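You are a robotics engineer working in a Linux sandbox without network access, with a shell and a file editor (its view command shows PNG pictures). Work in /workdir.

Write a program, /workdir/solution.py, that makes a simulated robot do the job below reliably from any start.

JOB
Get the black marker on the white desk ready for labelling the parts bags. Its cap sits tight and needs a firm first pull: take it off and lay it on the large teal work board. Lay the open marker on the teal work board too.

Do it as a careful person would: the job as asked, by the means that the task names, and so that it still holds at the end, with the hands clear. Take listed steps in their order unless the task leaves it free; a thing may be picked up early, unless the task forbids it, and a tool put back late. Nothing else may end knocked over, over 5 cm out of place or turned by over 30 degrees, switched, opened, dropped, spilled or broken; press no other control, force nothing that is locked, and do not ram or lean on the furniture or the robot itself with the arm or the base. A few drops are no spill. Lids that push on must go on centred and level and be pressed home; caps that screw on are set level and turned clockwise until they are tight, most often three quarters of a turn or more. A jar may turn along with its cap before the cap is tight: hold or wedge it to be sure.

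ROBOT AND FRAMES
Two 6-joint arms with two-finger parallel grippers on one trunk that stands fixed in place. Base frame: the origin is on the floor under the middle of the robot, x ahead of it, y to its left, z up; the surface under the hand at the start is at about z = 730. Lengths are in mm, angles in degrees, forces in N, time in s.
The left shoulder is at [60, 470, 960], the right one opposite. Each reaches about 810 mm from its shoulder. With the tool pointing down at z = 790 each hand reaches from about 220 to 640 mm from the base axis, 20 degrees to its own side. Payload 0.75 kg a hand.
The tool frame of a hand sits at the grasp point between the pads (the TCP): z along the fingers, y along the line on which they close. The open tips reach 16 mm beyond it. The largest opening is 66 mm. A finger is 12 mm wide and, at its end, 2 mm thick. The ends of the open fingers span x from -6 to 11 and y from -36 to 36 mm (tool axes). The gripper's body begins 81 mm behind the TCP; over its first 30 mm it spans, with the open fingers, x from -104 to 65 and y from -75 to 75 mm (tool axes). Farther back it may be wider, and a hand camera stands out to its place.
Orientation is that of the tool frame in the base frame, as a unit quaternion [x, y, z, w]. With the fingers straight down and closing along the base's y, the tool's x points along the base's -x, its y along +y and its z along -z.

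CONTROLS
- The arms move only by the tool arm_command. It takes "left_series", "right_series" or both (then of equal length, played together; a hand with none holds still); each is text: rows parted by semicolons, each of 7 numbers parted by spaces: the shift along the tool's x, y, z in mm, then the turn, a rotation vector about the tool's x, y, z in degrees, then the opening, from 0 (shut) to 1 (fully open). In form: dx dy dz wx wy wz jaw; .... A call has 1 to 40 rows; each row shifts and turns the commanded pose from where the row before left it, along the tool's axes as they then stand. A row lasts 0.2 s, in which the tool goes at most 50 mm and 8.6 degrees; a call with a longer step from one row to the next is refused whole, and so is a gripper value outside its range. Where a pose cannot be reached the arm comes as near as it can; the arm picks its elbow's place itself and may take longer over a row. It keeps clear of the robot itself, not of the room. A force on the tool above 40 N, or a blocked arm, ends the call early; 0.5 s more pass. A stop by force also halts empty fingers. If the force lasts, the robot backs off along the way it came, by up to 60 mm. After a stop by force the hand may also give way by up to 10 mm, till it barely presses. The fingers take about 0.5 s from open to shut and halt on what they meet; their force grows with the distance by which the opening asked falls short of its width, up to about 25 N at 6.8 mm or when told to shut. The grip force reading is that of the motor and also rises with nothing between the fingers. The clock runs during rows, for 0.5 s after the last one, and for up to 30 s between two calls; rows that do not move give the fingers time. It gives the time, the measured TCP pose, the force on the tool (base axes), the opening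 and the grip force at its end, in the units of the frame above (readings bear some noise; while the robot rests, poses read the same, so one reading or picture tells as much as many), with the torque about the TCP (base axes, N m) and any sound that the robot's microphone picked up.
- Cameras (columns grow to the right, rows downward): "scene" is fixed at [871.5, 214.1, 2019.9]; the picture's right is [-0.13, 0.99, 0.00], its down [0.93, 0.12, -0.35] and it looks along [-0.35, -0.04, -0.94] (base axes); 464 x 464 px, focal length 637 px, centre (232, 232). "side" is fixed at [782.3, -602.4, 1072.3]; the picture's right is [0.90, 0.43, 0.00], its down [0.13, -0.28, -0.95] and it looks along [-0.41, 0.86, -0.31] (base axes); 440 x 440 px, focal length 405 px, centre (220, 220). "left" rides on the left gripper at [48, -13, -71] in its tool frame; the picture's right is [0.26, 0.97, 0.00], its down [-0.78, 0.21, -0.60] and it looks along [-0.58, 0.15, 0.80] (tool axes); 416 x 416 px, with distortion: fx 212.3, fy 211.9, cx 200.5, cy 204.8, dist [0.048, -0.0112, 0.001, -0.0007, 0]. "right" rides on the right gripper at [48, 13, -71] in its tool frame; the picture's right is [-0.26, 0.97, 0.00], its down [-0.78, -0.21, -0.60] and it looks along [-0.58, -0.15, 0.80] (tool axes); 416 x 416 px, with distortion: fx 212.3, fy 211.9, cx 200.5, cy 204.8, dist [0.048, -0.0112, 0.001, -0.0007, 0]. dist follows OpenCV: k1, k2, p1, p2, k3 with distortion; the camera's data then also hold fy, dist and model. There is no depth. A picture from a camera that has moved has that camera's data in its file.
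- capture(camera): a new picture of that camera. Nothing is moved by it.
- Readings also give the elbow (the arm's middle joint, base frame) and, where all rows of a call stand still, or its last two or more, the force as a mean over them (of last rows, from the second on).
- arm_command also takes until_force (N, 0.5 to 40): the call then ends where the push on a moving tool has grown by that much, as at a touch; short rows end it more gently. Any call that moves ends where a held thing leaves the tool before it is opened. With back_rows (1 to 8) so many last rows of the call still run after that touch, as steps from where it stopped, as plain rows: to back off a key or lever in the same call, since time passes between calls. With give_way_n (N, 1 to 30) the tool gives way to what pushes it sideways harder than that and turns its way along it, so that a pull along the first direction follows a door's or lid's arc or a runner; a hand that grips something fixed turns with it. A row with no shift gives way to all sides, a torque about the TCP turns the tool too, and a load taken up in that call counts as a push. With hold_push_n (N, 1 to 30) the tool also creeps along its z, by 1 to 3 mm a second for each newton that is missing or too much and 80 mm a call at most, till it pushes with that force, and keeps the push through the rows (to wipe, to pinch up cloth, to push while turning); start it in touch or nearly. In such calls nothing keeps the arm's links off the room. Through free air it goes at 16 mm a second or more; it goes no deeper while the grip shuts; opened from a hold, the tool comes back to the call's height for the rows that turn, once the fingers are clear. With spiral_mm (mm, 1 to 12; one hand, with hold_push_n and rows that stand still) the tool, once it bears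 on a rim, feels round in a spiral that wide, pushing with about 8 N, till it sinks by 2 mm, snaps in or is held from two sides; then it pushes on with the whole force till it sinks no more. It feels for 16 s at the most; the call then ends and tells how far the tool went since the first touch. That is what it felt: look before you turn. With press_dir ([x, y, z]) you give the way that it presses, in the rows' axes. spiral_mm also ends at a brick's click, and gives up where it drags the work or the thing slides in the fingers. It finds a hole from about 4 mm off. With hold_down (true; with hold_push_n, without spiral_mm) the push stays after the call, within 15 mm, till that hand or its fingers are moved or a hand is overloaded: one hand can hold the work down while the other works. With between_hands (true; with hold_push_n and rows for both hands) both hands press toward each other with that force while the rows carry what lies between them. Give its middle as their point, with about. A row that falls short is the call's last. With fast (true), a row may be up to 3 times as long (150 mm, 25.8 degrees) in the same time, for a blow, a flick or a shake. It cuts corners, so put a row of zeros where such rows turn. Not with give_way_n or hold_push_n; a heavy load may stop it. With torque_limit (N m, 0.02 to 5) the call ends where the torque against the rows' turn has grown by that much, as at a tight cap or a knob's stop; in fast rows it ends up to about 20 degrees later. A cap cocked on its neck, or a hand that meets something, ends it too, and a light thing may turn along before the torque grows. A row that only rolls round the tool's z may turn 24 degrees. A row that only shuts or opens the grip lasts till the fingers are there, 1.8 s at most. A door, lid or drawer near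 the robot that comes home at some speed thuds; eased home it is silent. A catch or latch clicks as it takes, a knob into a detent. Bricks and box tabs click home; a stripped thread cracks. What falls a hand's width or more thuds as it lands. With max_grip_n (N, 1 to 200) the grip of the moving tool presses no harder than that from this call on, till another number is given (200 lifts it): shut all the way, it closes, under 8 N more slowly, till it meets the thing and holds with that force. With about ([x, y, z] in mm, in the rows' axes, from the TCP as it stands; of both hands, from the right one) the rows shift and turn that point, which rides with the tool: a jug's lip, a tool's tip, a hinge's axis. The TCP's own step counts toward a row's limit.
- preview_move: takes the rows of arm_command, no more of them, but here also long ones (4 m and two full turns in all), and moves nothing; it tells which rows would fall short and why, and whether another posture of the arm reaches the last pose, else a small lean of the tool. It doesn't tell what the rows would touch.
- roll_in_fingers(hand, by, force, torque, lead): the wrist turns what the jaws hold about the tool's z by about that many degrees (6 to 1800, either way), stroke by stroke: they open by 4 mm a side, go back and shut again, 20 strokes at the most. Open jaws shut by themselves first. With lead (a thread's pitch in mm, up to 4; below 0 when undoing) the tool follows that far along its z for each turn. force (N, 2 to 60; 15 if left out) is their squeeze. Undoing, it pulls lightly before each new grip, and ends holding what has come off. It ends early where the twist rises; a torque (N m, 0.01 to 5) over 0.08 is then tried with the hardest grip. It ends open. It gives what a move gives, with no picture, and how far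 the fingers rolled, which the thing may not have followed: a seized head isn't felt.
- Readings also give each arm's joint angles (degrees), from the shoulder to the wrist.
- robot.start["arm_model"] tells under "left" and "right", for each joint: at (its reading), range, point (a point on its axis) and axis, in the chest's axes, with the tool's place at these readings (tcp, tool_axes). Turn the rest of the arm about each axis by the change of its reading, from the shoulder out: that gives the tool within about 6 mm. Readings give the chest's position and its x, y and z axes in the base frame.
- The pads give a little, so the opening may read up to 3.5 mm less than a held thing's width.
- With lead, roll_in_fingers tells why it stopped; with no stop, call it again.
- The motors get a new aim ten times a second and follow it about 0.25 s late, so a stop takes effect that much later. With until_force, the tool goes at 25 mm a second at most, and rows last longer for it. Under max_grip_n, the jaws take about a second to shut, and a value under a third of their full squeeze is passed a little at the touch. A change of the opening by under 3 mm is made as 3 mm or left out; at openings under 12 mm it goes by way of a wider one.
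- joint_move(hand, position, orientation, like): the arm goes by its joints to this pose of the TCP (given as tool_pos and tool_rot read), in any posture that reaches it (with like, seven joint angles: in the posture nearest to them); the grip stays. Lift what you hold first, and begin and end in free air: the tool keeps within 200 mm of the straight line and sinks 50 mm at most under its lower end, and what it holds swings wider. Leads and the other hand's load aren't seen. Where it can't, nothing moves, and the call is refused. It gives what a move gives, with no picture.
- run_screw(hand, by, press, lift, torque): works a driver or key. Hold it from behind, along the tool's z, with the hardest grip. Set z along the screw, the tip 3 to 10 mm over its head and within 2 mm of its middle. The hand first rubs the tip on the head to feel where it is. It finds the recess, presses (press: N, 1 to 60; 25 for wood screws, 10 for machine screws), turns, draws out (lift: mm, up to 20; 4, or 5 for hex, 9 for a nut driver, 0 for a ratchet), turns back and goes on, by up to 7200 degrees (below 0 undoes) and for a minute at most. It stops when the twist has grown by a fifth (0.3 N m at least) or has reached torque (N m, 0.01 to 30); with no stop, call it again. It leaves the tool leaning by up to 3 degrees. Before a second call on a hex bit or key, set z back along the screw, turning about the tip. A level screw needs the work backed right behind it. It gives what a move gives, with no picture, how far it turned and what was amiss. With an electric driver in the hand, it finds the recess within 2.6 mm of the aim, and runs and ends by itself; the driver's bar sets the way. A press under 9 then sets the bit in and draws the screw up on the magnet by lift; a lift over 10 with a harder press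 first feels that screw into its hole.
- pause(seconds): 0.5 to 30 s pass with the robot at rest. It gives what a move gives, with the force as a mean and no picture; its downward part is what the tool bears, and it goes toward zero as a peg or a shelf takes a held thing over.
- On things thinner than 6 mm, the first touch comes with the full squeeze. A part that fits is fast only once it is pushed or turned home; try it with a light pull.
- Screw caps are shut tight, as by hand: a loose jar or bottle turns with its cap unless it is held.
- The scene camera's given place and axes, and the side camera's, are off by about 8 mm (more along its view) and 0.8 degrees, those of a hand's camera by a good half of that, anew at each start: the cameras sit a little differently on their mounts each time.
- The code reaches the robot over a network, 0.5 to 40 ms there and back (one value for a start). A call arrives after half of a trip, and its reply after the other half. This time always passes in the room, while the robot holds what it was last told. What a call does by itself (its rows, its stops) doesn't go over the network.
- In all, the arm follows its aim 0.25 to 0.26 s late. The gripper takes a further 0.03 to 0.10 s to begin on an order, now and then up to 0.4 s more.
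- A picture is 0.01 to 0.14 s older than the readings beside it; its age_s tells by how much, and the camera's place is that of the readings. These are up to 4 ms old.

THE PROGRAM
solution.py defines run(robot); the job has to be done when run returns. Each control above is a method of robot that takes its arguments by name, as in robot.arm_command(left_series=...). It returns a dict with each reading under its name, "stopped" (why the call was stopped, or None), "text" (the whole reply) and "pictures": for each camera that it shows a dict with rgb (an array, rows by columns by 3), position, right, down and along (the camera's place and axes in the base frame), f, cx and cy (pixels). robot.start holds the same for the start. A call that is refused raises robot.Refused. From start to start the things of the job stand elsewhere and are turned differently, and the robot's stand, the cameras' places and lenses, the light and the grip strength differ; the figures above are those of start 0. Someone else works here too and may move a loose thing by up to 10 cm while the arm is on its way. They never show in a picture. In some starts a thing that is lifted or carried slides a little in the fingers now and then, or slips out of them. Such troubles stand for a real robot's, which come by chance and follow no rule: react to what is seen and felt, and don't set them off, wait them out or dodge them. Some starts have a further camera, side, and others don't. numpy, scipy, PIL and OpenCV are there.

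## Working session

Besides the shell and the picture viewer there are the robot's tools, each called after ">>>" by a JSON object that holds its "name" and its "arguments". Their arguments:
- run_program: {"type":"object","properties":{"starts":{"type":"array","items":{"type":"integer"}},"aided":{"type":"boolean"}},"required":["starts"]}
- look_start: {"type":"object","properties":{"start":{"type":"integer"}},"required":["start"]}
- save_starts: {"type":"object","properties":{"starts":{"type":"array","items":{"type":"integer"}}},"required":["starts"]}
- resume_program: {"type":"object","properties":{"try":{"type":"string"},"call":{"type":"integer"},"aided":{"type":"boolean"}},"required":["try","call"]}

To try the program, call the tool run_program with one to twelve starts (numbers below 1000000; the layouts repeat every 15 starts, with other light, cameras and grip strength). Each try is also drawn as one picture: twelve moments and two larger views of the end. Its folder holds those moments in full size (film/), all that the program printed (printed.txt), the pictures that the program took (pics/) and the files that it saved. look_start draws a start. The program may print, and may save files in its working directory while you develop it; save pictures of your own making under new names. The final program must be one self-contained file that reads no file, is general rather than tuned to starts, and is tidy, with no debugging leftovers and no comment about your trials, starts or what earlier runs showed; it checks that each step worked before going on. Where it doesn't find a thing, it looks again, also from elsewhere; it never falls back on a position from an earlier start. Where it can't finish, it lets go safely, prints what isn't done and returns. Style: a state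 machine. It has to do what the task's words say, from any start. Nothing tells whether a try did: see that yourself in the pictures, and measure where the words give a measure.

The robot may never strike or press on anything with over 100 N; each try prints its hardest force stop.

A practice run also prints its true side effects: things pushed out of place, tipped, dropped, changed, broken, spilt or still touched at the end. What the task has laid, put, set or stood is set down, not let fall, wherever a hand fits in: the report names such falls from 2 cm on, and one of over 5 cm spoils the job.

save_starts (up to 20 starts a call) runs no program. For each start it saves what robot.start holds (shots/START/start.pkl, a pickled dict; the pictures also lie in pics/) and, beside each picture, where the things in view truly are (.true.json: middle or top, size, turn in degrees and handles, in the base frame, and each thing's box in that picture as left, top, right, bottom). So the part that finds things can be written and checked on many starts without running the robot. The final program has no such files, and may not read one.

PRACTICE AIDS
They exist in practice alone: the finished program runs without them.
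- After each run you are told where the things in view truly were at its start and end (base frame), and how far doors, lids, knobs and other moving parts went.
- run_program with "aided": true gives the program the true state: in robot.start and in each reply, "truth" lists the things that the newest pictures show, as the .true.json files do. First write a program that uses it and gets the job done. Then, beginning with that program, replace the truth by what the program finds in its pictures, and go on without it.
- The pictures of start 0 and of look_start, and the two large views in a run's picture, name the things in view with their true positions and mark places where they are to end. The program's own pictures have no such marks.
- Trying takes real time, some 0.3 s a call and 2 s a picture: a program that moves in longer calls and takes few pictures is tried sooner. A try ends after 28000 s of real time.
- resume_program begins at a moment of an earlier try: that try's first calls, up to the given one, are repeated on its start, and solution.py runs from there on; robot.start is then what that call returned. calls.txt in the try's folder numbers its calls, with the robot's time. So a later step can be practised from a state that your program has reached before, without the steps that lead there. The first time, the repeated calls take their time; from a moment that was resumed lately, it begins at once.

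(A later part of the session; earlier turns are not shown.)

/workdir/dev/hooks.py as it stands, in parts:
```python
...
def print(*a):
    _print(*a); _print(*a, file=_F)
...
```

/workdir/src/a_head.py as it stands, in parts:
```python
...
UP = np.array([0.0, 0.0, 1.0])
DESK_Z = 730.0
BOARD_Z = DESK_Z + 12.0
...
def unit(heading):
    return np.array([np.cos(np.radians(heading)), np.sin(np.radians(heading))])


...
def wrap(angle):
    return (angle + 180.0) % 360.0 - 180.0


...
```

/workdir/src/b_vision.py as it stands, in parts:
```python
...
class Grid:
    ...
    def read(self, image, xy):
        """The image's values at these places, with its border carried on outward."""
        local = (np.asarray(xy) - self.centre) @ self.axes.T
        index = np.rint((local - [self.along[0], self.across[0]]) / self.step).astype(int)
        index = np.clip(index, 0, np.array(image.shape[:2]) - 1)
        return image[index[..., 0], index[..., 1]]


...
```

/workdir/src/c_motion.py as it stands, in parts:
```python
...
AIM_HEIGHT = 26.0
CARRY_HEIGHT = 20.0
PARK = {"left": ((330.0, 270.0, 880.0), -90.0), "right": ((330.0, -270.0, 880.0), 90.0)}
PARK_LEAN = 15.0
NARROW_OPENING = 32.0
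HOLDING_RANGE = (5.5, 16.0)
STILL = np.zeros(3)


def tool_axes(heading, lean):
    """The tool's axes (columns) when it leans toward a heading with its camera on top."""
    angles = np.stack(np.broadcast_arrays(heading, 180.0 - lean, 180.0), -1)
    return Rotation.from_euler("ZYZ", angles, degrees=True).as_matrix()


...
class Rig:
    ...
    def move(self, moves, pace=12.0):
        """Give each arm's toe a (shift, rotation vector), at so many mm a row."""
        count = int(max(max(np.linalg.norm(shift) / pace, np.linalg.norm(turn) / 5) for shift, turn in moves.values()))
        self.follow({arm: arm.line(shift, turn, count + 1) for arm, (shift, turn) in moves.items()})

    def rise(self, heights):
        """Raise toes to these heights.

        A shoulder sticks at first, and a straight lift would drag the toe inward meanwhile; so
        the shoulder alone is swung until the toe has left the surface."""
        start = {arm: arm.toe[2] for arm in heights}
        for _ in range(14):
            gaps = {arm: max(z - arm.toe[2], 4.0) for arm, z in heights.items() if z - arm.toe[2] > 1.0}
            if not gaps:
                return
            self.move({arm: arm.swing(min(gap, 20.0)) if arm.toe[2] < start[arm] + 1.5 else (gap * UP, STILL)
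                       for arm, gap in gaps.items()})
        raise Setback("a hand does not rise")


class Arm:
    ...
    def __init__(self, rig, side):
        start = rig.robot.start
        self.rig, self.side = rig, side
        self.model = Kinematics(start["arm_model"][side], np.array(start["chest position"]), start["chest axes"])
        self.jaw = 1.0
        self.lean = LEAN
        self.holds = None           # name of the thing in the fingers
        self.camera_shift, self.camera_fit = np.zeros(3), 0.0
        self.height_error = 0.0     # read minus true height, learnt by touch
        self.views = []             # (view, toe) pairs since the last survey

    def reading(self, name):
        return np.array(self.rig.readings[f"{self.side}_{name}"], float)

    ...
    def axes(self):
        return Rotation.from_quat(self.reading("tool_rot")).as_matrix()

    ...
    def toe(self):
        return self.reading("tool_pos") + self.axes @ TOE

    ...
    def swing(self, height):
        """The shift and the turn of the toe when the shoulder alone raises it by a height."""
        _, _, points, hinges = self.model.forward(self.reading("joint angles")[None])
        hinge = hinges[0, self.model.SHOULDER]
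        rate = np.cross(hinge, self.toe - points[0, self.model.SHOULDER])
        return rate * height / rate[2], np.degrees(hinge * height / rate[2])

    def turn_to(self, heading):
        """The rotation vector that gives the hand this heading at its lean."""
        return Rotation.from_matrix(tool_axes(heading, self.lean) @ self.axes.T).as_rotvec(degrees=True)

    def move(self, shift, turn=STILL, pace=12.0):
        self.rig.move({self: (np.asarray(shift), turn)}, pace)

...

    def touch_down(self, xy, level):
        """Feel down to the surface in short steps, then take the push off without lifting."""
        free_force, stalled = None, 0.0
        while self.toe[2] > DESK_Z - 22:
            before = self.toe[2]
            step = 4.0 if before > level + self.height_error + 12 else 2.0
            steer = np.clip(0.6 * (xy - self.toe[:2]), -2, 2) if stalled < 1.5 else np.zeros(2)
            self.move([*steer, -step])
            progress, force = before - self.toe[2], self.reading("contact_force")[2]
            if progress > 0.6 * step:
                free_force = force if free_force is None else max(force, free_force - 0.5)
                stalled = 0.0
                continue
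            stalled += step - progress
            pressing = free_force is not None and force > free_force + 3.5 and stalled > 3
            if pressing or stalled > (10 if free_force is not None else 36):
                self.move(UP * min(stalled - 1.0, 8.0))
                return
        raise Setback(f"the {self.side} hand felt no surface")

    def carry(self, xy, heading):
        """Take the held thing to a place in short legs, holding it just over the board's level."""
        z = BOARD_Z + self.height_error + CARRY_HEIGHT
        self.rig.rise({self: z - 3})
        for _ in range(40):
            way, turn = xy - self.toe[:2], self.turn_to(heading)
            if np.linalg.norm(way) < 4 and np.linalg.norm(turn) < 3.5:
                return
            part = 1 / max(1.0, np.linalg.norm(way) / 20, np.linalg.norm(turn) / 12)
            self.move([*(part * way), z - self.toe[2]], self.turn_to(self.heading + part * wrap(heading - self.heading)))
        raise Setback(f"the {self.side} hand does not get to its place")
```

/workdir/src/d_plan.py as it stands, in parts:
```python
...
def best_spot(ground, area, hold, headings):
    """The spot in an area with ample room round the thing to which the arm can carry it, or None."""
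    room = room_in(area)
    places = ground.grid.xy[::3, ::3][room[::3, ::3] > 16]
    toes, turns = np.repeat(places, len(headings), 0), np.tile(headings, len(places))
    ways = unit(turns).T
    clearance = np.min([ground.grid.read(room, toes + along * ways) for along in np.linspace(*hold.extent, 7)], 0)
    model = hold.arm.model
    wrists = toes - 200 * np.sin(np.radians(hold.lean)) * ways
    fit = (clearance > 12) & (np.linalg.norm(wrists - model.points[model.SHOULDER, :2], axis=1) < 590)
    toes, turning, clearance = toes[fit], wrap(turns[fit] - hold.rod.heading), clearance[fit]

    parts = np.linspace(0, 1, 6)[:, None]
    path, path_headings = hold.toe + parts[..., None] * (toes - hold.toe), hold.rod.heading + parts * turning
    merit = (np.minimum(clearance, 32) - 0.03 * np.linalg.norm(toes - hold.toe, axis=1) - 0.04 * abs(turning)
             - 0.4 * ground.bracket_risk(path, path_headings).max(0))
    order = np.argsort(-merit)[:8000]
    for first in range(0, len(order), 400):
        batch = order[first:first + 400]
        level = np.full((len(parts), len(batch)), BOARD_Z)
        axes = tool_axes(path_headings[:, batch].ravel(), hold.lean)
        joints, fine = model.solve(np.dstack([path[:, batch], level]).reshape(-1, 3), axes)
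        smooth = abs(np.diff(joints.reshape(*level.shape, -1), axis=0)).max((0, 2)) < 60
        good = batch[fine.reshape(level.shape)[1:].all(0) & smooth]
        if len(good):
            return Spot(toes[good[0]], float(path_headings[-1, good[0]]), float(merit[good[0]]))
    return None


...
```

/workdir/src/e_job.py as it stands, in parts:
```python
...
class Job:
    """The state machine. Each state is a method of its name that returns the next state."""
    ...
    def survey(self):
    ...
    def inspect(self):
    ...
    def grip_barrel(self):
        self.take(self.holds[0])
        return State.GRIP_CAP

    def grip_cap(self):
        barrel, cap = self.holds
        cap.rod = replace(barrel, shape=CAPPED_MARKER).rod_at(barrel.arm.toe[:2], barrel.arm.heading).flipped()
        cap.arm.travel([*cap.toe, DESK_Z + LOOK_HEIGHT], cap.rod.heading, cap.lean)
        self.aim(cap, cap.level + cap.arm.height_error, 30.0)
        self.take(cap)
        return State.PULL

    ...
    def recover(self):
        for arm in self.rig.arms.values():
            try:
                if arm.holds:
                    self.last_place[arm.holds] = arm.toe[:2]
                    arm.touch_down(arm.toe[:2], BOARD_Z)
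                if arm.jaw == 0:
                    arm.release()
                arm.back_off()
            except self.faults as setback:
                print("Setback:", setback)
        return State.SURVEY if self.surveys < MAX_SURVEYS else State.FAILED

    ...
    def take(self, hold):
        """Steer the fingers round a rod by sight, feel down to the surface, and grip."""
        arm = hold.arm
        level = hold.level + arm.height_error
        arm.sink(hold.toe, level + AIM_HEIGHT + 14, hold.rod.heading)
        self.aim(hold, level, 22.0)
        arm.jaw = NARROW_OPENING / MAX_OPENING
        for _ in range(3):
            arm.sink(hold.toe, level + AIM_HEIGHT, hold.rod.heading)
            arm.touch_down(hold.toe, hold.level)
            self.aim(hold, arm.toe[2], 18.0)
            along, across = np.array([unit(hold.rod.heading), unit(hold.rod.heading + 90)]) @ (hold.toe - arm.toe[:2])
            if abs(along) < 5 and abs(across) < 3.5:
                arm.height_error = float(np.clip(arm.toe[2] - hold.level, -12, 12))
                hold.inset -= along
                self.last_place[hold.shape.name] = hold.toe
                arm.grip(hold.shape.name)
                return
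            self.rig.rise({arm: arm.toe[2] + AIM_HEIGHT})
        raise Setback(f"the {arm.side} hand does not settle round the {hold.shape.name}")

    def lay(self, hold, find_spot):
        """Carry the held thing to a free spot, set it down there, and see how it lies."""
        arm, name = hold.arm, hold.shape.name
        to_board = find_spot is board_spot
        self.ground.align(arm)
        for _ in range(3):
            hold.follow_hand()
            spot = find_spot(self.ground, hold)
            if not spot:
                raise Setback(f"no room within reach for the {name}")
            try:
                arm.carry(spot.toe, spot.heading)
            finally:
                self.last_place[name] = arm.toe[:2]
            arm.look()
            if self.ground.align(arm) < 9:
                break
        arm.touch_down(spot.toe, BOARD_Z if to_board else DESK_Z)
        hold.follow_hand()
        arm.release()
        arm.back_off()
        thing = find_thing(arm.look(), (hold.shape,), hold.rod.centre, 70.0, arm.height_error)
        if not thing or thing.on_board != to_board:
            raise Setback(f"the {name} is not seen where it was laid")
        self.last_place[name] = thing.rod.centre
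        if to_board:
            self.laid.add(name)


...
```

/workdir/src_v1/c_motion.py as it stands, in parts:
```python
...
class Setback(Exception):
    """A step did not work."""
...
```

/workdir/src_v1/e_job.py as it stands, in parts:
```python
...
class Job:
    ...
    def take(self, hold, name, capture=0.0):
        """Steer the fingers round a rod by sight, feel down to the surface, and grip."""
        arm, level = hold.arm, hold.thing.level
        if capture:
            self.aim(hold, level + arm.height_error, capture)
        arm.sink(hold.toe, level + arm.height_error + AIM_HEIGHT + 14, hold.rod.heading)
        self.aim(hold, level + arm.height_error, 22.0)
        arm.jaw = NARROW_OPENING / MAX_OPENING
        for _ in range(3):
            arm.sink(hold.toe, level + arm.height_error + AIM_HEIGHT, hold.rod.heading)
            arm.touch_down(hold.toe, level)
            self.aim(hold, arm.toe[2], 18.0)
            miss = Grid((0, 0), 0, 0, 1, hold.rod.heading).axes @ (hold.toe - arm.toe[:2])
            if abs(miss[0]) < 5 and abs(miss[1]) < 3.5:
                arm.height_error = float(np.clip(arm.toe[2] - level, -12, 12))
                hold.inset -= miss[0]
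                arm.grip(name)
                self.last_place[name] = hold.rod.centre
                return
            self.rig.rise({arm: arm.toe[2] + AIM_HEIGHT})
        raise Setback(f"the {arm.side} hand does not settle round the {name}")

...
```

```bash
cd /workdir; sed -n '/^PULL/,$p' runs/005_start0/trace.txt | cut -c1-190
```

```text
PULL
    #70 l t=60.5 d=[ 1.3 -1.1  4. ] toe=[393.4  73.1 726. ] h=-93.6 ln=36.0 rl=-1.4 F=[0.  0.6 2.6] w=10.2 g=25.2 
    #70 r t=60.5 d=[1.2 1.1 4. ] toe=[391.8 -20.7 727.4] h=91.6 ln=35.7 rl=0.3 F=[-5.1 -3.1  1.4] w=8.5 g=24.6 
    #71 l t=61.3 d=[ 1.4 -1.1  4. ] toe=[393.2  73.  726. ] h=-93.2 ln=36.0 rl=-1.2 F=[-0.9  0.3 -0.7] w=10.2 g=24.6 
    #71 r t=61.3 d=[1.1 1.1 4. ] toe=[392.1 -20.8 727.6] h=92.1 ln=35.7 rl=0.5 F=[ 2.6  3.3 -2.7] w=8.5 g=24.8 
    #72 l t=62.0 d=[ 1.3 -1.1  4. ] toe=[393.7  72.5 726.1] h=-93.3 ln=36.0 rl=-1.3 F=[ 3.4 -2.3 -3.6] w=10.2 g=24.9 
    #72 r t=62.0 d=[1.1 1.1 4. ] toe=[392.7 -20.8 727.9] h=92.4 ln=35.8 rl=0.7 F=[ 9.2  7.3 -5.3] w=8.5 g=25.0 
    #73 l t=62.8 d=[ 1.3 -1.1  4. ] toe=[393.8  72.3 726.3] h=-93.3 ln=36.0 rl=-1.3 F=[ 1.8 -2.  -5.9] w=10.2 g=25.4 
    #73 r t=62.8 d=[1.1 1.1 4. ] toe=[392.8 -21.  728. ] h=92.3 ln=35.8 rl=0.7 F=[ 1.7  1.8 -6.3] w=8.5 g=24.6 
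    #74 l t=63.5 d=[ 1.3 -1.1  4. ] toe=[393.9  72.  726.5] h=-93.3 ln=36.0 rl=-1.5 F=[ 8.5 -6.9 -9.3] w=10.2 g=25.4 
    #74 r t=63.5 d=[1.2 1.1 4. ] toe=[392.5 -21.4 728.4] h=92.1 ln=35.6 rl=0.5 F=[ 2.3  2.  -9.1] w=8.5 g=24.7 
    #75 l t=64.2 d=[ 1.3 -1.1  4. ] toe=[394.5  72.4 728.6] h=-93.5 ln=36.1 rl=-1.5 F=[ 0.3 -1.9 -8.3] w=10.2 g=25.1 
    #75 r t=64.2 d=[1.1 1.1 4. ] toe=[393.6 -21.4 730.4] h=92.3 ln=35.7 rl=0.8 F=[ 1.9  2.  -8.5] w=8.5 g=25.7 
    #76 l t=65.0 d=[ 2.3 -1.9  7.2] toe=[399.3  71.9 735.7] h=-94.1 ln=36.6 rl=-2.4 F=[ 8.  -4.1 -8.6] w=10.2 g=25.2 
    #76 r t=65.0 d=[1.9 1.8 7. ] toe=[397.8 -20.9 737.1] h=92.8 ln=36.3 rl=1.5 F=[ 15.1   9.7 -10.2] w=8.5 g=24.4 
    #77 l t=65.7 d=[-0.2  4.  -0. ] toe=[399.   71.7 738.5] h=-94.6 ln=36.9 rl=-2.7 F=[ 10.7  -9.4 -10.6] w=10.2 g=25.4 
    #77 r t=65.7 d=[ 0.2 -4.  -0. ] toe=[397.8 -21.1 740. ] h=92.9 ln=36.7 rl=1.7 F=[ 14.7  12.7 -10.6] w=8.5 g=25.0 
    #78 l t=66.5 d=[-0.2  4.  -0. ] toe=[397.9  71.6 741.7] h=-94.9 ln=37.3 rl=-3.0 F=[  8.  -13.6  -9.5] w=10.2 g=25.0 
    #78 r t=66.5 d=[ 0.2 -4.  -0. ] toe=[396.6 -21.3 744.1] h=93.0 ln=37.1 rl=1.9 F=[14.9 14.9 -9.3] w=8.5 g=24.5 
    #79 l t=67.2 d=[-0.2  4.  -0. ] toe=[396.4  71.7 744.2] h=-95.2 ln=37.7 rl=-3.0 F=[  9.3 -16.5  -9.9] w=10.2 g=25.2 
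    #79 r t=67.2 d=[ 0.2 -4.  -0. ] toe=[395.1 -20.9 746.9] h=93.5 ln=37.5 rl=2.1 F=[ 14.1  18.5 -11.1] w=8.5 g=25.1 
    #80 l t=67.9 d=[-0.2  4.  -0. ] toe=[394.8  71.9 745.9] h=-95.4 ln=38.0 rl=-3.1 F=[  8.3 -20.2  -8.7] w=10.2 g=24.5 
    #80 r t=67.9 d=[ 0.2 -4.  -0. ] toe=[393.4 -20.9 749.4] h=93.7 ln=37.8 rl=2.1 F=[13.6 22.4 -9.7] w=8.5 g=24.9 
    #81 l t=68.7 d=[-0.2  4.   0. ] toe=[396.5  80.6 743.3] h=-94.7 ln=37.6 rl=-2.8 F=[ 8.9 -8.8 -9.5] w=10.2 g=24.8  heard: pop
    #81 r t=68.7 d=[ 0.2 -4.   0. ] toe=[394.9 -27.6 746.7] h=93.6 ln=37.6 rl=2.1 F=[ 10.4  13.  -10.1] w=8.5 g=24.8  heard: pop
    #82 l t=69.4 d=[-0.2  4.   0. ] toe=[399.5  90.8 739.9] h=-94.2 ln=37.2 rl=-2.8 F=[11.5 -8.3 -9.6] w=10.2 g=24.8 
    #82 r t=69.4 d=[ 0.2 -4.   0. ] toe=[397.7 -37.6 742.6] h=93.5 ln=36.9 rl=2.0 F=[10.6 12.4 -8.9] w=8.5 g=24.7 
    #83 l t=70.2 d=[-0.2  4.   0. ] toe=[400.2  94.3 740.2] h=-94.1 ln=37.2 rl=-2.7 F=[10.2 -8.7 -9.8] w=10.2 g=24.4 
    #83 r t=70.2 d=[ 0.2 -4.   0. ] toe=[397.7 -43.  740.2] h=93.3 ln=36.8 rl=1.8 F=[ 13.   12.3 -10.8] w=8.5 g=25.1 
    #84 l t=70.9 d=[-0.2  4.  -0. ] toe=[400.2  98.5 740.1] h=-94.3 ln=37.3 rl=-3.0 F=[ 10.5  -9.2 -10.6] w=10.2 g=24.8 
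    #84 r t=70.9 d=[ 0.2 -4.  -0. ] toe=[398.3 -46.3 741.3] h=93.4 ln=36.8 rl=1.8 F=[ 11.   12.2 -10.5] w=8.5 g=24.7 
    #85 l t=71.6 d=[-0.2  4.   0. ] toe=[399.8 103.  740.3] h=-94.1 ln=37.2 rl=-2.9 F=[11.4 -9.1 -9.8] w=10.2 g=25.4 
    #85 r t=71.6 d=[ 0.2 -4.   0. ] toe=[397.6 -50.3 741.7] h=93.4 ln=36.8 rl=1.8 F=[ 11.8  11.4 -10.8] w=8.5 g=25.2 
    #86 l t=72.4 d=[-0.2  4.  -0. ] toe=[399.6 106.9 740.1] h=-94.2 ln=37.2 rl=-2.9 F=[ 10.5  -8.5 -10.3] w=10.2 g=25.0 
    #86 r t=72.4 d=[ 0.2 -4.   0. ] toe=[399.  -54.7 741.3] h=93.4 ln=36.8 rl=1.8 F=[ 11.9  11.6 -10.3] w=8.5 g=24.7 
LAY_CAP
    # 87 capture scene log 87
    > align ('right', array([-4., 16.])) (0.2s)
    > best_spot ('right', 35.0, Spot(toe=array([516.,  32.]), heading=53.394436561759434, merit=26.031472578657834)) (0.1s)
    > align ('left', array([ 0., 14.])) (0.2s)
    > best_spot ('left', 35.0, Spot(toe=array([472.,  72.]), heading=-64.2220177959238, merit=22.186991678215563)) (0.1s)
    #88 l t=74.0 d=[ 5.  -3.4 14.9] toe=[404.1 103.4 755.1] h=-95.2 ln=38.1 rl=-4.2 F=[ 9.9 -6.9 -8.3] w=10.2 g=24.5 
    #89 l t=74.9 d=[19.1 -8.   2.4] toe=[423.8  95.9 769.6] h=-87.4 ln=35.8 rl=-0.8 F=[-9.2  6.7  2. ] w=10.2 g=25.2 
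    #90 l t=75.8 d=[ 17.6  -7.4 -11.8] toe=[442.   86.7 762.8] h=-79.2 ln=35.0 rl=-0.1 F=[-10.3   9.1   5.4] w=10.2 g=24.8 
    #91 l t=76.8 d=[17.7 -7.1 -4.9] toe=[459.5  77.9 757.7] h=-70.1 ln=35.1 rl=0.1 F=[-9.6  8.   6.3] w=10.2 g=24.9 
    #92 l t=77.7 d=[12.1 -5.3  0.3] toe=[472.1  71.8 757.2] h=-63.9 ln=35.1 rl=0.2 F=[-11.    8.    5.1] w=10.2 g=25.1 
    # 93 capture left log 93
    > align ('left', array([ 0., 12.])) (0.2s)
    #94 l t=78.7 d=[-0.1  0.1 -4. ] toe=[472.8  72.  753.8] h=-64.3 ln=34.8 rl=-0.1 F=[-10.3   8.9   5.9] w=10.2 g=25.0 
    #95 l t=79.4 d=[-0.5 -0.  -4. ] toe=[472.9  72.3 749.2] h=-64.2 ln=34.7 rl=-0.2 F=[-9.4  8.6  6.8] w=10.2 g=24.9 
    #96 l t=80.2 d=[-0.5 -0.2 -2. ] toe=[473.1  71.5 748.4] h=-64.2 ln=35.0 rl=-0.2 F=[-5.2  5.3  5.8] w=10.2 g=25.5 
    #97 l t=80.9 d=[-0.7  0.3 -2. ] toe=[472.3  70.3 747.2] h=-64.2 ln=35.0 rl=-0.2 F=[-4.7  5.2  7. ] w=10.2 g=24.5 
    #98 l t=81.7 d=[-0.2  1.  -2. ] toe=[472.6  69.6 746.1] h=-64.4 ln=35.3 rl=-0.4 F=[-0.9  0.6  4.9] w=10.2 g=24.8 
    #99 l t=82.4 d=[-0.3  1.5 -2. ] toe=[472.5  69.4 744. ] h=-64.6 ln=35.4 rl=-0.4 F=[1.5 0.3 4.8] w=10.2 g=24.5 
    #100 l t=83.1 d=[-0.3  1.5 -2. ] toe=[472.1  70.6 743. ] h=-64.6 ln=35.5 rl=-0.4 F=[ 3.7 -2.5  3.3] w=10.2 g=25.0 
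    #101 l t=83.9 d=[-0.   0.8 -2. ] toe=[472.2  71.5 741.4] h=-64.7 ln=35.5 rl=-0.5 F=[ 3.2 -2.9  4.6] w=10.2 g=25.4 
    #102 l t=84.6 d=[-0.1  0.3 -2. ] toe=[472.3  71.7 739.2] h=-64.6 ln=35.5 rl=-0.4 F=[ 2.7 -1.7  3.9] w=10.2 g=24.8 
    #103 l t=85.3 d=[-0.2  0.2 -2. ] toe=[472.4  71.5 739. ] h=-64.7 ln=35.7 rl=-0.5 F=[ 3.  -2.4  6.1] w=10.2 g=24.9 
    #104 l t=86.1 d=[ 0. -0. -2.] toe=[472.6  71.3 738.9] h=-64.7 ln=35.8 rl=-0.6 F=[1.3 0.5 7.7] w=10.2 g=25.1 
    #105 l t=86.8 d=[ 0. -0. -2.] toe=[472.8  71.1 738.9] h=-64.7 ln=36.0 rl=-0.5 F=[-2.6  2.  11.6] w=10.2 g=24.3 
    #106 l t=87.6 d=[ 0.  -0.   4.7] toe=[472.5  71.4 738.7] h=-64.3 ln=35.9 rl=-0.4 F=[ 1.5 -0.7  5. ] w=10.2 g=25.1 
    #107 l t=88.7 d=[0. 0. 0.] toe=[472.2  71.  738.9] h=-64.7 ln=35.9 rl=-0.7 F=[ 5.9 -5.3  3. ] w=17.1 g=0.1 
    #108 l t=89.8 d=[0. 0. 0.] toe=[470.6  69.6 739. ] h=-64.9 ln=35.8 rl=-0.7 F=[ 1.1 -3.7  2.8] w=31.8 g=0.1 
    #109 l t=90.8 d=[ 5.8 -4.7 19.6] toe=[472.2  72.  738.8] h=-64.7 ln=35.7 rl=-0.6 F=[ 6.9 -5.2 -8.1] w=32.1 g=0.1 
    #110 l t=91.7 d=[ 5.5 -4.5 19.8] toe=[476.5  70.6 752.2] h=-65.0 ln=36.5 rl=-1.2 F=[-2.  -0.3 -8.1] w=32.1 g=0.0 
    #111 l t=92.5 d=[-0.1  0.1 11.8] toe=[479.   69.5 767.1] h=-65.1 ln=37.1 rl=-1.4 F=[ 7.7 -5.7 -9.4] w=32.1 g=0.0 
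    #112 l t=93.6 d=[ 0.5 -0.2 72.9] toe=[476.9  71.1 835.5] h=-64.6 ln=36.8 rl=-1.1 F=[-1.  -0.9 -8.7] w=66.0 g=0.0 
    # 113 capture left log 113
    > camera_offset (array([-6.2, -2.8,  0. ]), 0.8390136719063586) (0.2s)
    > find_thing Shape(name='cap', length=30.0, flare=1.0) [c=[482.3  76.2] h=-61.9 L=32.0 w=13.7 ew=[13.9 13.9] free=(True, True) q=0.98] share=1.00 misfit=0.23 (0.1s)
    #114 l t=96.5 d=[-92.  202.7  87. ] toe=[335. 266. 888.] h=-90.4 ln=16.3 rl=-1.3 F=[11.6 -7.6 -3.1] w=66.0 g=0.1 
LAY_MARKER
    # 115 capture scene log 115
    > align ('right', array([-8., 16.])) (0.2s)
    > best_spot ('right', 35.0, Spot(toe=array([512.,  32.]), heading=53.342423367485935, merit=26.116389448202106)) (0.1s)
    #116 r t=97.8 d=[ 3.4  2.9 11.6] toe=[400.3 -54.3 751. ] h=93.8 ln=37.4 rl=2.2 F=[ 3.2  4.2 -9.2] w=8.5 g=25.5 
    #117 r t=98.6 d=[ 0.  -0.   5.8] toe=[400.9 -54.  756.9] h=93.8 ln=37.4 rl=2.2 F=[ 4.8  4.  -9.8] w=8.5 g=24.9 
    #118 r t=99.6 d=[16.5 11.9  3.1] toe=[419.6 -39.9 776.3] h=88.7 ln=36.2 rl=1.4 F=[-12.9 -11.8   3.1] w=8.5 g=25.4 
    #119 r t=100.7 d=[ 15.7  11.5 -16.8] toe=[433.9 -27.2 761.9] h=82.7 ln=34.8 rl=-0.2 F=[-12.3 -13.1   5.5] w=8.5 g=25.3 
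    #120 r t=101.7 d=[15.9 11.1 -2. ] toe=[449.6 -15.3 760.4] h=77.0 ln=35.2 rl=-0.2 F=[-12.2 -13.1   6. ] w=8.5 g=25.2 
    #121 r t=102.6 d=[16.  11.1 -0.6] toe=[466.1  -4.  759.6] h=71.1 ln=34.8 rl=0.2 F=[-13.4 -13.7   7.3] w=8.5 g=25.1 
    #122 r t=103.7 d=[16.  11.3  0.2] toe=[482.    9.  758.6] h=64.8 ln=34.9 rl=0.1 F=[-14.7 -14.5   6.4] w=8.5 g=25.0 
    #123 r t=104.6 d=[16.1 11.3  1.3] toe=[499.2  19.7 760.1] h=58.7 ln=35.2 rl=0.0 F=[-16.5 -16.6   6.4] w=8.5 g=25.1 
    #124 r t=105.5 d=[13.1 11.9 -0.2] toe=[512.5  32.4 760.4] h=53.1 ln=35.0 rl=-0.2 F=[-18.3 -20.9   4.2] w=8.5 g=25.4 
    # 125 capture right log 125
    > align ('right', array([-6., 16.])) (0.3s)
    #126 r t=106.6 d=[-0.3 -0.3 -4. ] toe=[512.   32.1 756.8] h=53.3 ln=34.7 rl=-0.1 F=[-12.1 -12.1   6.3] w=8.5 g=25.6 
    #127 r t=107.3 d=[-0.  -0.1 -4. ] toe=[511.1  31.6 751. ] h=53.2 ln=34.4 rl=-0.2 F=[-16.8 -18.4   5.9] w=8.5 g=24.8 
    #128 r t=108.1 d=[ 0.6  0.2 -2. ] toe=[511.2  31.7 749.8] h=53.2 ln=34.5 rl=-0.1 F=[-16.7 -18.    7.3] w=8.5 g=25.2 
    #129 r t=108.8 d=[ 0.5  0.2 -2. ] toe=[512.2  32.8 749.2] h=53.3 ln=34.7 rl=-0.1 F=[-17.4 -18.4   7.7] w=8.5 g=24.6 
    #130 r t=109.5 d=[-0.1 -0.5 -2. ] toe=[512.7  33.8 748.7] h=53.2 ln=34.9 rl=-0.1 F=[-11.9 -12.1   5.8] w=8.5 g=25.1 
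    #131 r t=110.3 d=[ 0.  0. -2.] toe=[513.2  34.  747.3] h=53.2 ln=35.0 rl=-0.0 F=[-17.3 -18.3   8.2] w=8.5 g=24.7 
    #132 r t=111.0 d=[-0.7 -1.2 -2. ] toe=[513.7  34.8 746.7] h=53.3 ln=35.2 rl=-0.0 F=[-11.1 -10.1   7.4] w=8.5 g=24.8 
    #133 r t=111.8 d=[-1.  -1.7 -2. ] toe=[514.6  35.5 746.4] h=53.5 ln=35.7 rl=-0.0 F=[6.4 6.8 4.5] w=8.5 g=25.4 
    #134 r t=112.5 d=[ 0.  0. -2.] toe=[514.2  35.4 745.4] h=53.4 ln=35.8 rl=0.0 F=[7.2 7.3 5. ] w=8.5 g=24.9 
    #135 r t=113.2 d=[-0.  0. -2.] toe=[514.2  35.4 745.2] h=53.4 ln=35.8 rl=0.0 F=[5.6 4.6 6.2] w=8.5 g=25.6 
    #136 r t=114.0 d=[-0.  0. -2.] toe=[514.2  35.4 742.8] h=53.4 ln=35.8 rl=0.0 F=[1.7 2.2 6.7] w=8.5 g=24.7 
    #137 r t=114.7 d=[-1.3 -2.  -2. ] toe=[514.   35.4 741.7] h=53.4 ln=36.1 rl=0.0 F=[10.6 11.9  6.3] w=8.5 g=24.5 
    #138 r t=115.5 d=[-1.2 -2.  -2. ] toe=[514.   35.4 741.7] h=53.3 ln=36.6 rl=-0.0 F=[15.7 16.5  6.2] w=8.5 g=24.8 
    #139 r t=116.2 d=[ 0.  0. -2.] toe=[513.9  35.5 741.7] h=53.3 ln=36.8 rl=-0.0 F=[17.1 15.9  6.2] w=8.5 g=24.7 
    #140 r t=116.9 d=[-0.  0. -2.] toe=[513.9  35.5 741.7] h=53.3 ln=36.8 rl=-0.0 F=[12.3 13.2  8.7] w=8.5 g=25.0 
    #141 r t=117.7 d=[ 0.  0. -2.] toe=[514.   35.5 741.7] h=53.4 ln=36.9 rl=0.0 F=[ 8.1  8.6 10.2] w=8.5 g=25.2 
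    #142 r t=118.4 d=[ 0. -0. -2.] toe=[514.1  35.5 741.6] h=53.4 ln=36.9 rl=0.0 F=[ 3.5  3.8 11.9] w=8.5 g=24.9 
    #143 r t=119.1 d=[ 0. -0.  8.] toe=[513.9  35.4 741.7] h=53.4 ln=36.9 rl=0.0 F=[15.3 16.7  6.4] w=8.5 g=25.1 
    #144 r t=120.3 d=[0. 0. 0.] toe=[513.4  35.3 741.9] h=53.5 ln=36.9 rl=0.1 F=[12.8 13.6  3.4] w=15.4 g=0.1 
    #145 r t=121.2 d=[0. 0. 0.] toe=[511.5  36.8 742.3] h=54.1 ln=36.9 rl=0.2 F=[6.8 8.2 5.6] w=31.9 g=0.0 
    #146 r t=122.3 d=[ 4.3  4.7 19.6] toe=[511.1  35.6 742.4] h=54.2 ln=36.5 rl=0.3 F=[11.5 15.  -4.5] w=32.2 g=0.1 
    #147 r t=123.3 d=[ 4.4  4.6 19.6] toe=[512.1  31.9 742.9] h=53.6 ln=36.1 rl=0.2 F=[ 11.1  10.8 -10.1] w=32.4 g=0.0 
    #148 r t=124.2 d=[ 3.9  4.1 19.9] toe=[516.1  35.9 761.1] h=53.9 ln=37.7 rl=0.2 F=[ 5.4  7.7 -7.9] w=32.4 g=0.0 
    #149 r t=125.0 d=[-0.  -0.   4.7] toe=[516.4  36.4 766.3] h=53.9 ln=37.8 rl=0.3 F=[ 4.1  4.5 -8.9] w=32.4 g=0.0 
    #150 r t=126.1 d=[ 0.1  0.  73.7] toe=[517.2  35.7 837.2] h=53.5 ln=37.7 rl=0.3 F=[-3.8 -2.6 -9.1] w=66.0 g=0.0 
    # 151 capture right log 151
    > find_thing Shape(name='marker', length=128.0, flare=0.65) [c=[546.1  57.4] h=54.0 L=126.5 w=12.5 ew=[11.6  9.9] free=(True, True) q=0.98] share=1.00 misfit=0.36 (0.2s)
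SURVEY
    #152 r t=129.9 d=[ -66.  -309.    90.6] toe=[ 334.8 -265.6  892.6] h=90.5 ln=16.9 rl=1.5 F=[12.6  7.2 -2.7] w=66.0 g=0.0 
    # 153 capture scene log 153
    > find_thing Shape(name='marker', length=128.0, flare=0.65) [c=[539.7  39.4] h=51.7 L=125.0 w=12.8 ew=[12.5  9.3] free=(True, True) q=0.98] share=1.00 misfit=0.30 (1.0s)
    > find_thing Shape(name='cap', length=30.0, flare=1.0) [c=[482.2  55.5] h=121.3 L=30.0 w=14.3 ew=[14.4 14.4] free=(True, True) q=1.00] share=1.00 misfit=0.00 (0.4s)
Done: the cap and the open marker lie on the work board.
```

```bash
cd /workdir; sed -n '/^LAY_MARKER/,$p' runs/005_start1/trace.txt | cut -c1-260; for s in 1 2 3 4 5; do echo == $s; sed -n '/^PULL/,/^LAY_CAP/p' runs/005_start$s/trace.txt | grep -B4 -A1 pop | cut -c1-160; done
```

```text
LAY_MARKER
    # 87 capture scene log 87
    > align ('right', array([  8., -18.])) (0.2s)
    > best_spot ('right', 35.0, Spot(toe=array([510.,  22.]), heading=51.925208370004114, merit=26.474072060405774)) (0.1s)
    #88 r t=77.2 d=[1.9 1.8 7.1] toe=[396.5 -55.9 758.1] h=87.0 ln=36.6 rl=1.5 F=[-1.5 -1.2 -7.7] w=8.5 g=25.3 
    #89 r t=77.9 d=[1.9 1.6 7.4] toe=[399.1 -52.5 766.8] h=87.5 ln=37.7 rl=2.2 F=[ 6.8  7.2 -9.3] w=8.5 g=24.8 
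    #90 r t=78.9 d=[17.3 10.9  1.7] toe=[420.  -41.4 786. ] h=82.5 ln=36.2 rl=1.1 F=[-9.8 -8.8  3.9] w=8.5 g=24.6 
    #91 r t=80.0 d=[ 16.1  11.  -17.8] toe=[435.8 -28.7 770.3] h=77.4 ln=34.9 rl=-0.3 F=[-9.4 -9.5  5. ] w=8.5 g=25.1 
    #92 r t=80.9 d=[16.5 10.2 -1.7] toe=[453.3 -18.  768.7] h=71.5 ln=35.2 rl=-0.0 F=[-10.4 -10.9   5.2] w=8.5 g=25.2 
    #93 r t=81.9 d=[16.4 10.7 -0.4] toe=[469.3  -5.9 766.6] h=65.9 ln=34.8 rl=0.1 F=[-10.5 -10.8   5.2] w=8.5 g=24.6 
    #94 r t=82.8 d=[16.6 10.3  2. ] toe=[488.1   5.3 768.1] h=60.0 ln=35.2 rl=0.2 F=[-12.5 -12.5   4. ] w=8.5 g=25.3 
    #95 r t=83.7 d=[16.1 11.5  0.3] toe=[502.6  17.2 770.2] h=54.4 ln=35.0 rl=0.1 F=[-13.5 -14.9   3.9] w=0.0 g=0.1 
Setback: the marker left the right hand
RECOVER
    #96 r t=84.9 d=[0. 0. 0.] toe=[503.1  17.8 770.1] h=54.3 ln=35.0 rl=0.0 F=[-10.6 -10.3   5.2] w=5.9 g=0.1 
    #97 r t=86.0 d=[0. 0. 0.] toe=[502.9  18.2 770.1] h=54.2 ln=35.0 rl=-0.2 F=[-13.  -12.6   4.5] w=31.8 g=0.1 
    #98 r t=86.8 d=[0.8 0.9 4.3] toe=[502.7  18.3 769.8] h=54.3 ln=34.9 rl=0.1 F=[-8.  -9.9  1.5] w=31.8 g=0.0 
    #99 r t=87.5 d=[0.9 0.9 4.6] toe=[502.8  19.5 771.6] h=54.2 ln=35.0 rl=-0.0 F=[-10.5 -11.    0.7] w=31.8 g=0.0 
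    #100 r t=88.2 d=[0. 0. 4.] toe=[503.1  19.9 772.9] h=54.3 ln=34.9 rl=-0.0 F=[-2.9 -3.6 -0.5] w=31.8 g=0.1 
    #101 r t=89.0 d=[0. 0. 4.] toe=[502.2  19.3 772.3] h=54.2 ln=34.6 rl=-0.1 F=[ 4.8  2.6 -4. ] w=31.8 g=0.1 
    #102 r t=89.7 d=[0. 0. 4.] toe=[501.4  18.5 771.8] h=54.2 ln=34.3 rl=-0.1 F=[ 9.   9.2 -6.1] w=31.8 g=0.1 
    #103 r t=90.4 d=[0. 0. 4.] toe=[500.4  17.9 771. ] h=54.2 ln=33.9 rl=-0.1 F=[ 8.8  9.3 -8.3] w=31.8 g=0.0 
    #104 r t=91.2 d=[0.8 0.8 3.9] toe=[499.6  17.4 770.9] h=54.2 ln=33.6 rl=-0.3 F=[ 5.6  6.2 -8.5] w=31.8 g=0.0 
    #105 r t=91.9 d=[0.7 0.7 4. ] toe=[501.5  18.7 777.9] h=54.3 ln=34.3 rl=-0.1 F=[16.8 16.2 -7.2] w=31.8 g=0.0 
    #106 r t=93.0 d=[ 0.2  0.3 62.1] toe=[500.8  17.1 835.5] h=54.3 ln=34.0 rl=-0.0 F=[ 1.  -0.2 -8.6] w=65.9 g=0.1 
SURVEY
    #107 r t=96.4 d=[ -61.  -292.9   81. ] toe=[ 332.9 -265.   888.9] h=90.3 ln=16.9 rl=1.1 F=[11.   6.5 -3.4] w=65.9 g=0.0 
    # 108 capture scene log 108
    > find_thing Shape(name='marker', length=128.0, flare=0.65) [c=[490.2  64.4] h=55.6 L=134.0 w=9.1 ew=[9.  6.1] free=(True, True) q=0.88] share=0.88 misfit=0.44 (1.0s)
    > find_thing Shape(name='cap', length=30.0, flare=1.0) [c=[481.3 111.2] h=-57.6 L=30.5 w=10.4 ew=[10.6 10.4] free=(True, True) q=0.98] share=1.00 misfit=0.09 (0.3s)
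Done: the cap and the open marker lie on the work board.
== 1
    #50 l t=45.7 d=[ 0.3  4.  -0. ] toe=[391.   68.3 740. ] h=-93.3 ln=36.2 rl=-1.4 F=[ 10.2 -10.4  -9.7] w=13.7 g=0.0 
    #50 r t=45.7 d=[-0.3 -4.  -0. ] toe=[400.1 -25.6 751. ] h=86.3 ln=36.4 rl=1.1 F=[ 11.3   9.8 -10.5] w=8.5 g=25.0 
    #51 l t=46.5 d=[ 0.3  4.  -0. ] toe=[389.2  68.3 742.5] h=-93.5 ln=36.6 rl=-1.5 F=[  9.8 -13.8  -8.9] w=10.4 g=25.4 
    #51 r t=46.5 d=[-0.3 -4.  -0. ] toe=[399.1 -25.6 753.4] h=86.4 ln=36.7 rl=1.2 F=[ 11.2  13.2 -10.2] w=8.5 g=24.4 
    #52 l t=47.2 d=[ 0.3  4.  -0. ] toe=[388.1  70.4 743.9] h=-93.9 ln=36.7 rl=-1.6 F=[  6.6 -12.4  -8.3] w=10.4 g=24.8  heard: pop
    #52 r t=47.2 d=[-0.3 -4.  -0. ] toe=[397.9 -27.8 754.6] h=86.3 ln=36.9 rl=1.0 F=[10.9 13.8 -9.3] w=8.5 g=25.1  heard: pop
    #53 l t=47.9 d=[0.3 4.  0. ] toe=[388.4  74.4 742.4] h=-93.9 ln=36.6 rl=-1.6 F=[  7.2 -13.2  -8.9] w=10.4 g=24.8 
== 2
    #53 l t=47.1 d=[-0.1  4.  -0. ] toe=[396.1  69.5 742.5] h=-96.0 ln=36.1 rl=-1.8 F=[ 9.9 -7.9 -9.2] w=10.4 g=23.6 
    #53 r t=47.1 d=[ 0.1 -4.  -0. ] toe=[395.2 -20.3 741.8] h=91.2 ln=36.3 rl=1.4 F=[ 12.8  12.3 -10.5] w=8.6 g=23.7 
    #54 l t=47.9 d=[-0.1  4.  -0. ] toe=[394.9  69.4 745.5] h=-96.4 ln=36.5 rl=-2.0 F=[  9.9 -12.6 -10. ] w=10.2 g=24.5 
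    #54 r t=47.9 d=[ 0.1 -4.  -0. ] toe=[394.2 -20.5 744.6] h=91.4 ln=36.6 rl=1.3 F=[11.4 14.8 -9.6] w=8.6 g=24.2 
    #55 l t=48.6 d=[-0.1  4.  -0. ] toe=[392.6  70.9 746.9] h=-96.5 ln=36.7 rl=-1.9 F=[  7.9 -13.1  -8.7] w=10.2 g=24.3  heard: pop
    #55 r t=48.6 d=[ 0.1 -4.  -0. ] toe=[392.1 -22.  746.1] h=91.6 ln=36.7 rl=1.4 F=[ 10.6  16.  -10.8] w=8.6 g=23.4  heard: pop
    #56 l t=49.3 d=[-0.1  4.  -0. ] toe=[392.6  74.8 747.1] h=-96.4 ln=36.7 rl=-1.8 F=[  8.1 -13.2  -9.6] w=10.2 g=23.9 
== 3
    #82 l t=68.8 d=[ 0.2  4.  -0. ] toe=[443.3  18.3 740. ] h=-95.0 ln=37.6 rl=-3.5 F=[ 13.3 -12.5  -8.4] w=10.2 g=26.4 
    #82 r t=68.8 d=[-0.1 -4.  -0. ] toe=[444.1 -69.5 746.1] h=88.1 ln=35.3 rl=1.1 F=[ 13.6  10.8 -11.1] w=8.6 g=26.4 
    #83 l t=69.6 d=[ 0.2  4.  -0. ] toe=[441.6  18.6 743.2] h=-95.1 ln=37.9 rl=-3.3 F=[ 12.  -15.2  -9.4] w=10.2 g=26.2 
    #83 r t=69.6 d=[-0.1 -4.  -0. ] toe=[442.5 -69.3 749.4] h=88.2 ln=35.7 rl=1.1 F=[ 12.6  13.8 -11.2] w=8.6 g=25.2 
    #84 l t=70.3 d=[0.2 4.  0. ] toe=[439.2  22.1 741.7] h=-95.3 ln=37.8 rl=-3.3 F=[ 12.6 -15.6  -9.7] w=10.2 g=25.9  heard: pop
    #84 r t=70.3 d=[-0.1 -4.   0. ] toe=[440.2 -72.  748.4] h=88.6 ln=35.7 rl=1.1 F=[ 13.3  14.5 -10.3] w=8.5 g=25.8  heard: pop
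    #85 l t=71.0 d=[ 0.2  4.  -0. ] toe=[439.9  26.  741.5] h=-95.3 ln=37.8 rl=-3.3 F=[ 11.2 -11.7  -9.7] w=10.2 g=25.7 
== 4
    #46 l t=43.8 d=[-0.  4. -0.] toe=[453.5  75.9 755. ] h=-87.7 ln=35.7 rl=-0.9 F=[ 11.7 -13.   -9.3] w=10.1 g=27.0 
    #46 r t=43.8 d=[ 0. -4. -0.] toe=[453.1 -27.9 757.3] h=90.8 ln=36.8 rl=2.3 F=[ 16.2  16.5 -10.2] w=8.4 g=26.9 
    #47 l t=44.6 d=[-0.  4. -0.] toe=[452.4  75.8 757.4] h=-87.7 ln=35.9 rl=-0.9 F=[ 11.6 -15.2  -8.6] w=10.1 g=26.6 
    #47 r t=44.6 d=[ 0. -4. -0.] toe=[451.3 -28.  760.2] h=90.9 ln=37.1 rl=2.3 F=[16.5 19.2 -8.9] w=8.4 g=27.1 
    #48 l t=45.3 d=[-0.  4.  0.] toe=[451.1  78.8 757.6] h=-88.1 ln=35.9 rl=-1.0 F=[  9.9 -13.2 -10. ] w=10.1 g=27.2  heard: pop
    #48 r t=45.3 d=[ 0.1 -4.  -0. ] toe=[450.3 -31.6 761. ] h=91.3 ln=37.1 rl=2.3 F=[15.5 16.2 -7.6] w=8.4 g=26.8  heard: pop
    #49 l t=46.0 d=[-0.1  4.   0. ] toe=[454.7  90.6 754.4] h=-87.7 ln=35.5 rl=-1.0 F=[ 12.8  -9.1 -10.2] w=10.1 g=27.0 
== 5
    #78 l t=65.9 d=[-0.1  4.  -0. ] toe=[395.3 118.7 751.5] h=-93.1 ln=36.7 rl=-1.9 F=[ 10.3 -12.7 -12. ] w=10.2 g=24.8 
    #78 r t=65.9 d=[ 0.2 -4.  -0. ] toe=[395.4  27.6 747.7] h=92.2 ln=38.1 rl=2.4 F=[13.7 17.9 -9.3] w=8.6 g=25.2 
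    #79 l t=66.6 d=[-0.1  4.  -0. ] toe=[393.9 118.2 753.8] h=-93.5 ln=37.0 rl=-2.0 F=[ 10.2 -16.2 -11.3] w=10.2 g=24.3 
    #79 r t=66.6 d=[ 0.2 -4.  -0. ] toe=[393.5  26.8 749.6] h=92.3 ln=38.4 rl=2.3 F=[13.  20.8 -8.7] w=8.6 g=25.2 
    #80 l t=67.4 d=[-0.2  4.   0. ] toe=[394.  123.7 752.2] h=-93.5 ln=36.9 rl=-2.0 F=[  9.6 -13.4 -12. ] w=10.2 g=24.8  heard: pop
    #80 r t=67.4 d=[ 0.2 -4.   0. ] toe=[393.   21.4 747.6] h=92.1 ln=38.0 rl=2.1 F=[13.5 16.8 -8.9] w=8.6 g=25.2  heard: pop
    #81 l t=68.1 d=[-0.2  4.   0. ] toe=[397.5 132.5 752.1] h=-92.9 ln=36.7 rl=-2.0 F=[ 10.8  -8.7 -10.4] w=10.2 g=25.4 
```

```bash
cd /workdir; python3 - <<'E'
s=open('src/c_motion.py').read()
s=s.replace('''CARRY_HEIGHT = 20.0
''','''CARRY_HEIGHT = 20.0
CARRY_TILT = 4.0            # more lean while carrying keeps the far end of the thing up
''')
s=s.replace('''        start = {arm: arm.toe[2] for arm in heights}
''','''        start = {arm: arm.toe[2] for arm in heights}
        for arm in heights:
            arm.resting = False
''')
s=s.replace('''        self.holds = None           # name of the thing in the fingers
''','''        self.holds = None           # name of the thing in the fingers
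        self.resting = False        # whether the toe is on a surface
''')
s=s.replace('''    def turn_to(self, heading):
        """The rotation vector that gives the hand this heading at its lean."""
        return Rotation.from_matrix(tool_axes(heading, self.lean) @ self.axes.T).as_rotvec(degrees=True)
''','''    def turn_to(self, heading):
        """The rotation vector that gives the hand this heading at its lean."""
        wanted = tool_axes(heading, self.lean + (CARRY_TILT if self.holds else 0.0))
        return Rotation.from_matrix(wanted @ self.axes.T).as_rotvec(degrees=True)
''')
i=s.index('    def touch_down(')
s=s[:i]+'''    def touch_down(self, xy, level):
        """Feel down to the surface at a place in short steps, then take the push off without lifting."""
        free_force, stalled = None, 0.0
        while self.toe[2] > LOWEST_TOE:
            before = self.toe[2]
            step = 4.0 if before > level + 12 else 2.0
            steer = np.clip(0.6 * (xy - self.toe[:2]), -2, 2) if stalled < 1.5 else np.zeros(2)
            self.move([*steer, -step])
            progress, force = before - self.toe[2], self.reading("contact_force")[2]
            if progress > 0.6 * step:
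                free_force = force if free_force is None else max(force, free_force - 0.5)
                stalled = 0.0
                continue
            stalled += step - progress
            pressing = free_force is not None and force > free_force + 3.5 and stalled > 3
            if pressing or stalled > (10 if free_force is not None else SHOULDER_PLAY):
                self.move(UP * min(stalled - 1.0, 8.0))
                self.resting = True
                return
        raise Setback(f"the {self.side} hand felt no surface")

    def take_up_play(self, way):
        """Swing the shoulder up (1) or down (-1) until its friction gives and the toe follows."""
        start = self.toe[2]
        for _ in range(int(SHOULDER_PLAY / 4)):
            self.move(*self.swing(4.0 * way))
            if way * (self.toe[2] - start) > 1:
                return

    def carry(self, xy, heading):
        """Take the held thing in short, low legs to where set_down will bring it to a place."""
        z = BOARD_Z + self.height_error + CARRY_HEIGHT
        self.rig.rise({self: z})
        outward = self.swing(CARRY_HEIGHT)[0][:2]
        self.take_up_play(-1 if (xy + outward - self.toe[:2]) @ outward > 0 else 1)
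        for _ in range(40):
            way, turn = xy + outward - self.toe[:2], wrap(heading - self.heading)
            if np.linalg.norm(way) < 4 and abs(turn) < 3:
                return
            part = 1 / max(1.0, np.linalg.norm(way) / 20, abs(turn) / 12)
            self.move([*(part * way), z - self.toe[2]], self.turn_to(self.heading + part * turn))
        raise Setback(f"the {self.side} hand does not get to its place")

    def set_down(self):
        """Lower the held thing until it rests, by the shoulder alone so as not to drag it."""
        if self.resting:
            return
        self.take_up_play(-1)
        stalled = 0.0
        while stalled < 5:
            before = self.toe[2]
            if before < LOWEST_TOE:
                raise Setback(f"the {self.side} hand felt no surface")
            self.move(*self.swing(-2.5))
            lag = 2.5 - (before - self.toe[2])
            stalled = stalled + lag if lag > 1 else 0.0
        self.move(*self.swing(stalled + 4))
        self.resting = True
'''
s=s.replace('''STILL = np.zeros(3)
''','''SHOULDER_PLAY = 36.0        # the most that friction swallows of a change of height
LOWEST_TOE = DESK_Z - 22
STILL = np.zeros(3)
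''')
open('src/c_motion.py','w').write(s)
s=open('src/d_plan.py').read()
s=s.replace("tool_axes(path_headings[:, batch].ravel(), hold.lean)","tool_axes(path_headings[:, batch].ravel(), hold.lean + CARRY_TILT)")
open('src/d_plan.py','w').write(s)
s=open('src/e_job.py').read()
s=s.replace("arm.touch_down(arm.toe[:2], BOARD_Z)","arm.set_down()")
s=s.replace("arm.touch_down(spot.toe, BOARD_Z if to_board else DESK_Z)","arm.set_down()")
s=s.replace("arm.touch_down(hold.toe, hold.level)","arm.touch_down(hold.toe, level)")
open('src/e_job.py','w').write(s)
E
cat > dev/s_tight.py <<'E'
def scenario(robot):
    global CAP_GRIP
    CAP_GRIP = 55.0
    job = Job(robot)
    job.survey(); job.inspect(); job.grip_barrel(); job.grip_cap()
    barrel, cap = (h.arm for h in job.holds)
    rest = {arm: arm.toe[2] for arm in (barrel, cap)}
    for height in (2.0, 10.0):
        job.rig.rise({arm: z + height for arm, z in rest.items()})
    way = np.append(unit(barrel.heading), 0.0)
    for i in range(22):
        try:
            job.rig.move({a: (4 * s * way + UP * np.clip(rest[a] + 10 - a.toe[2], -4, 0), STILL) for a, s in ((barrel, -1), (cap, 1))})
        except Setback as e:
            print('stop', e)
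            if not (barrel.holds and cap.holds): break
    job.recover()
E
./build.sh dev dev/s_tight.py
```

```text
(no output)
```

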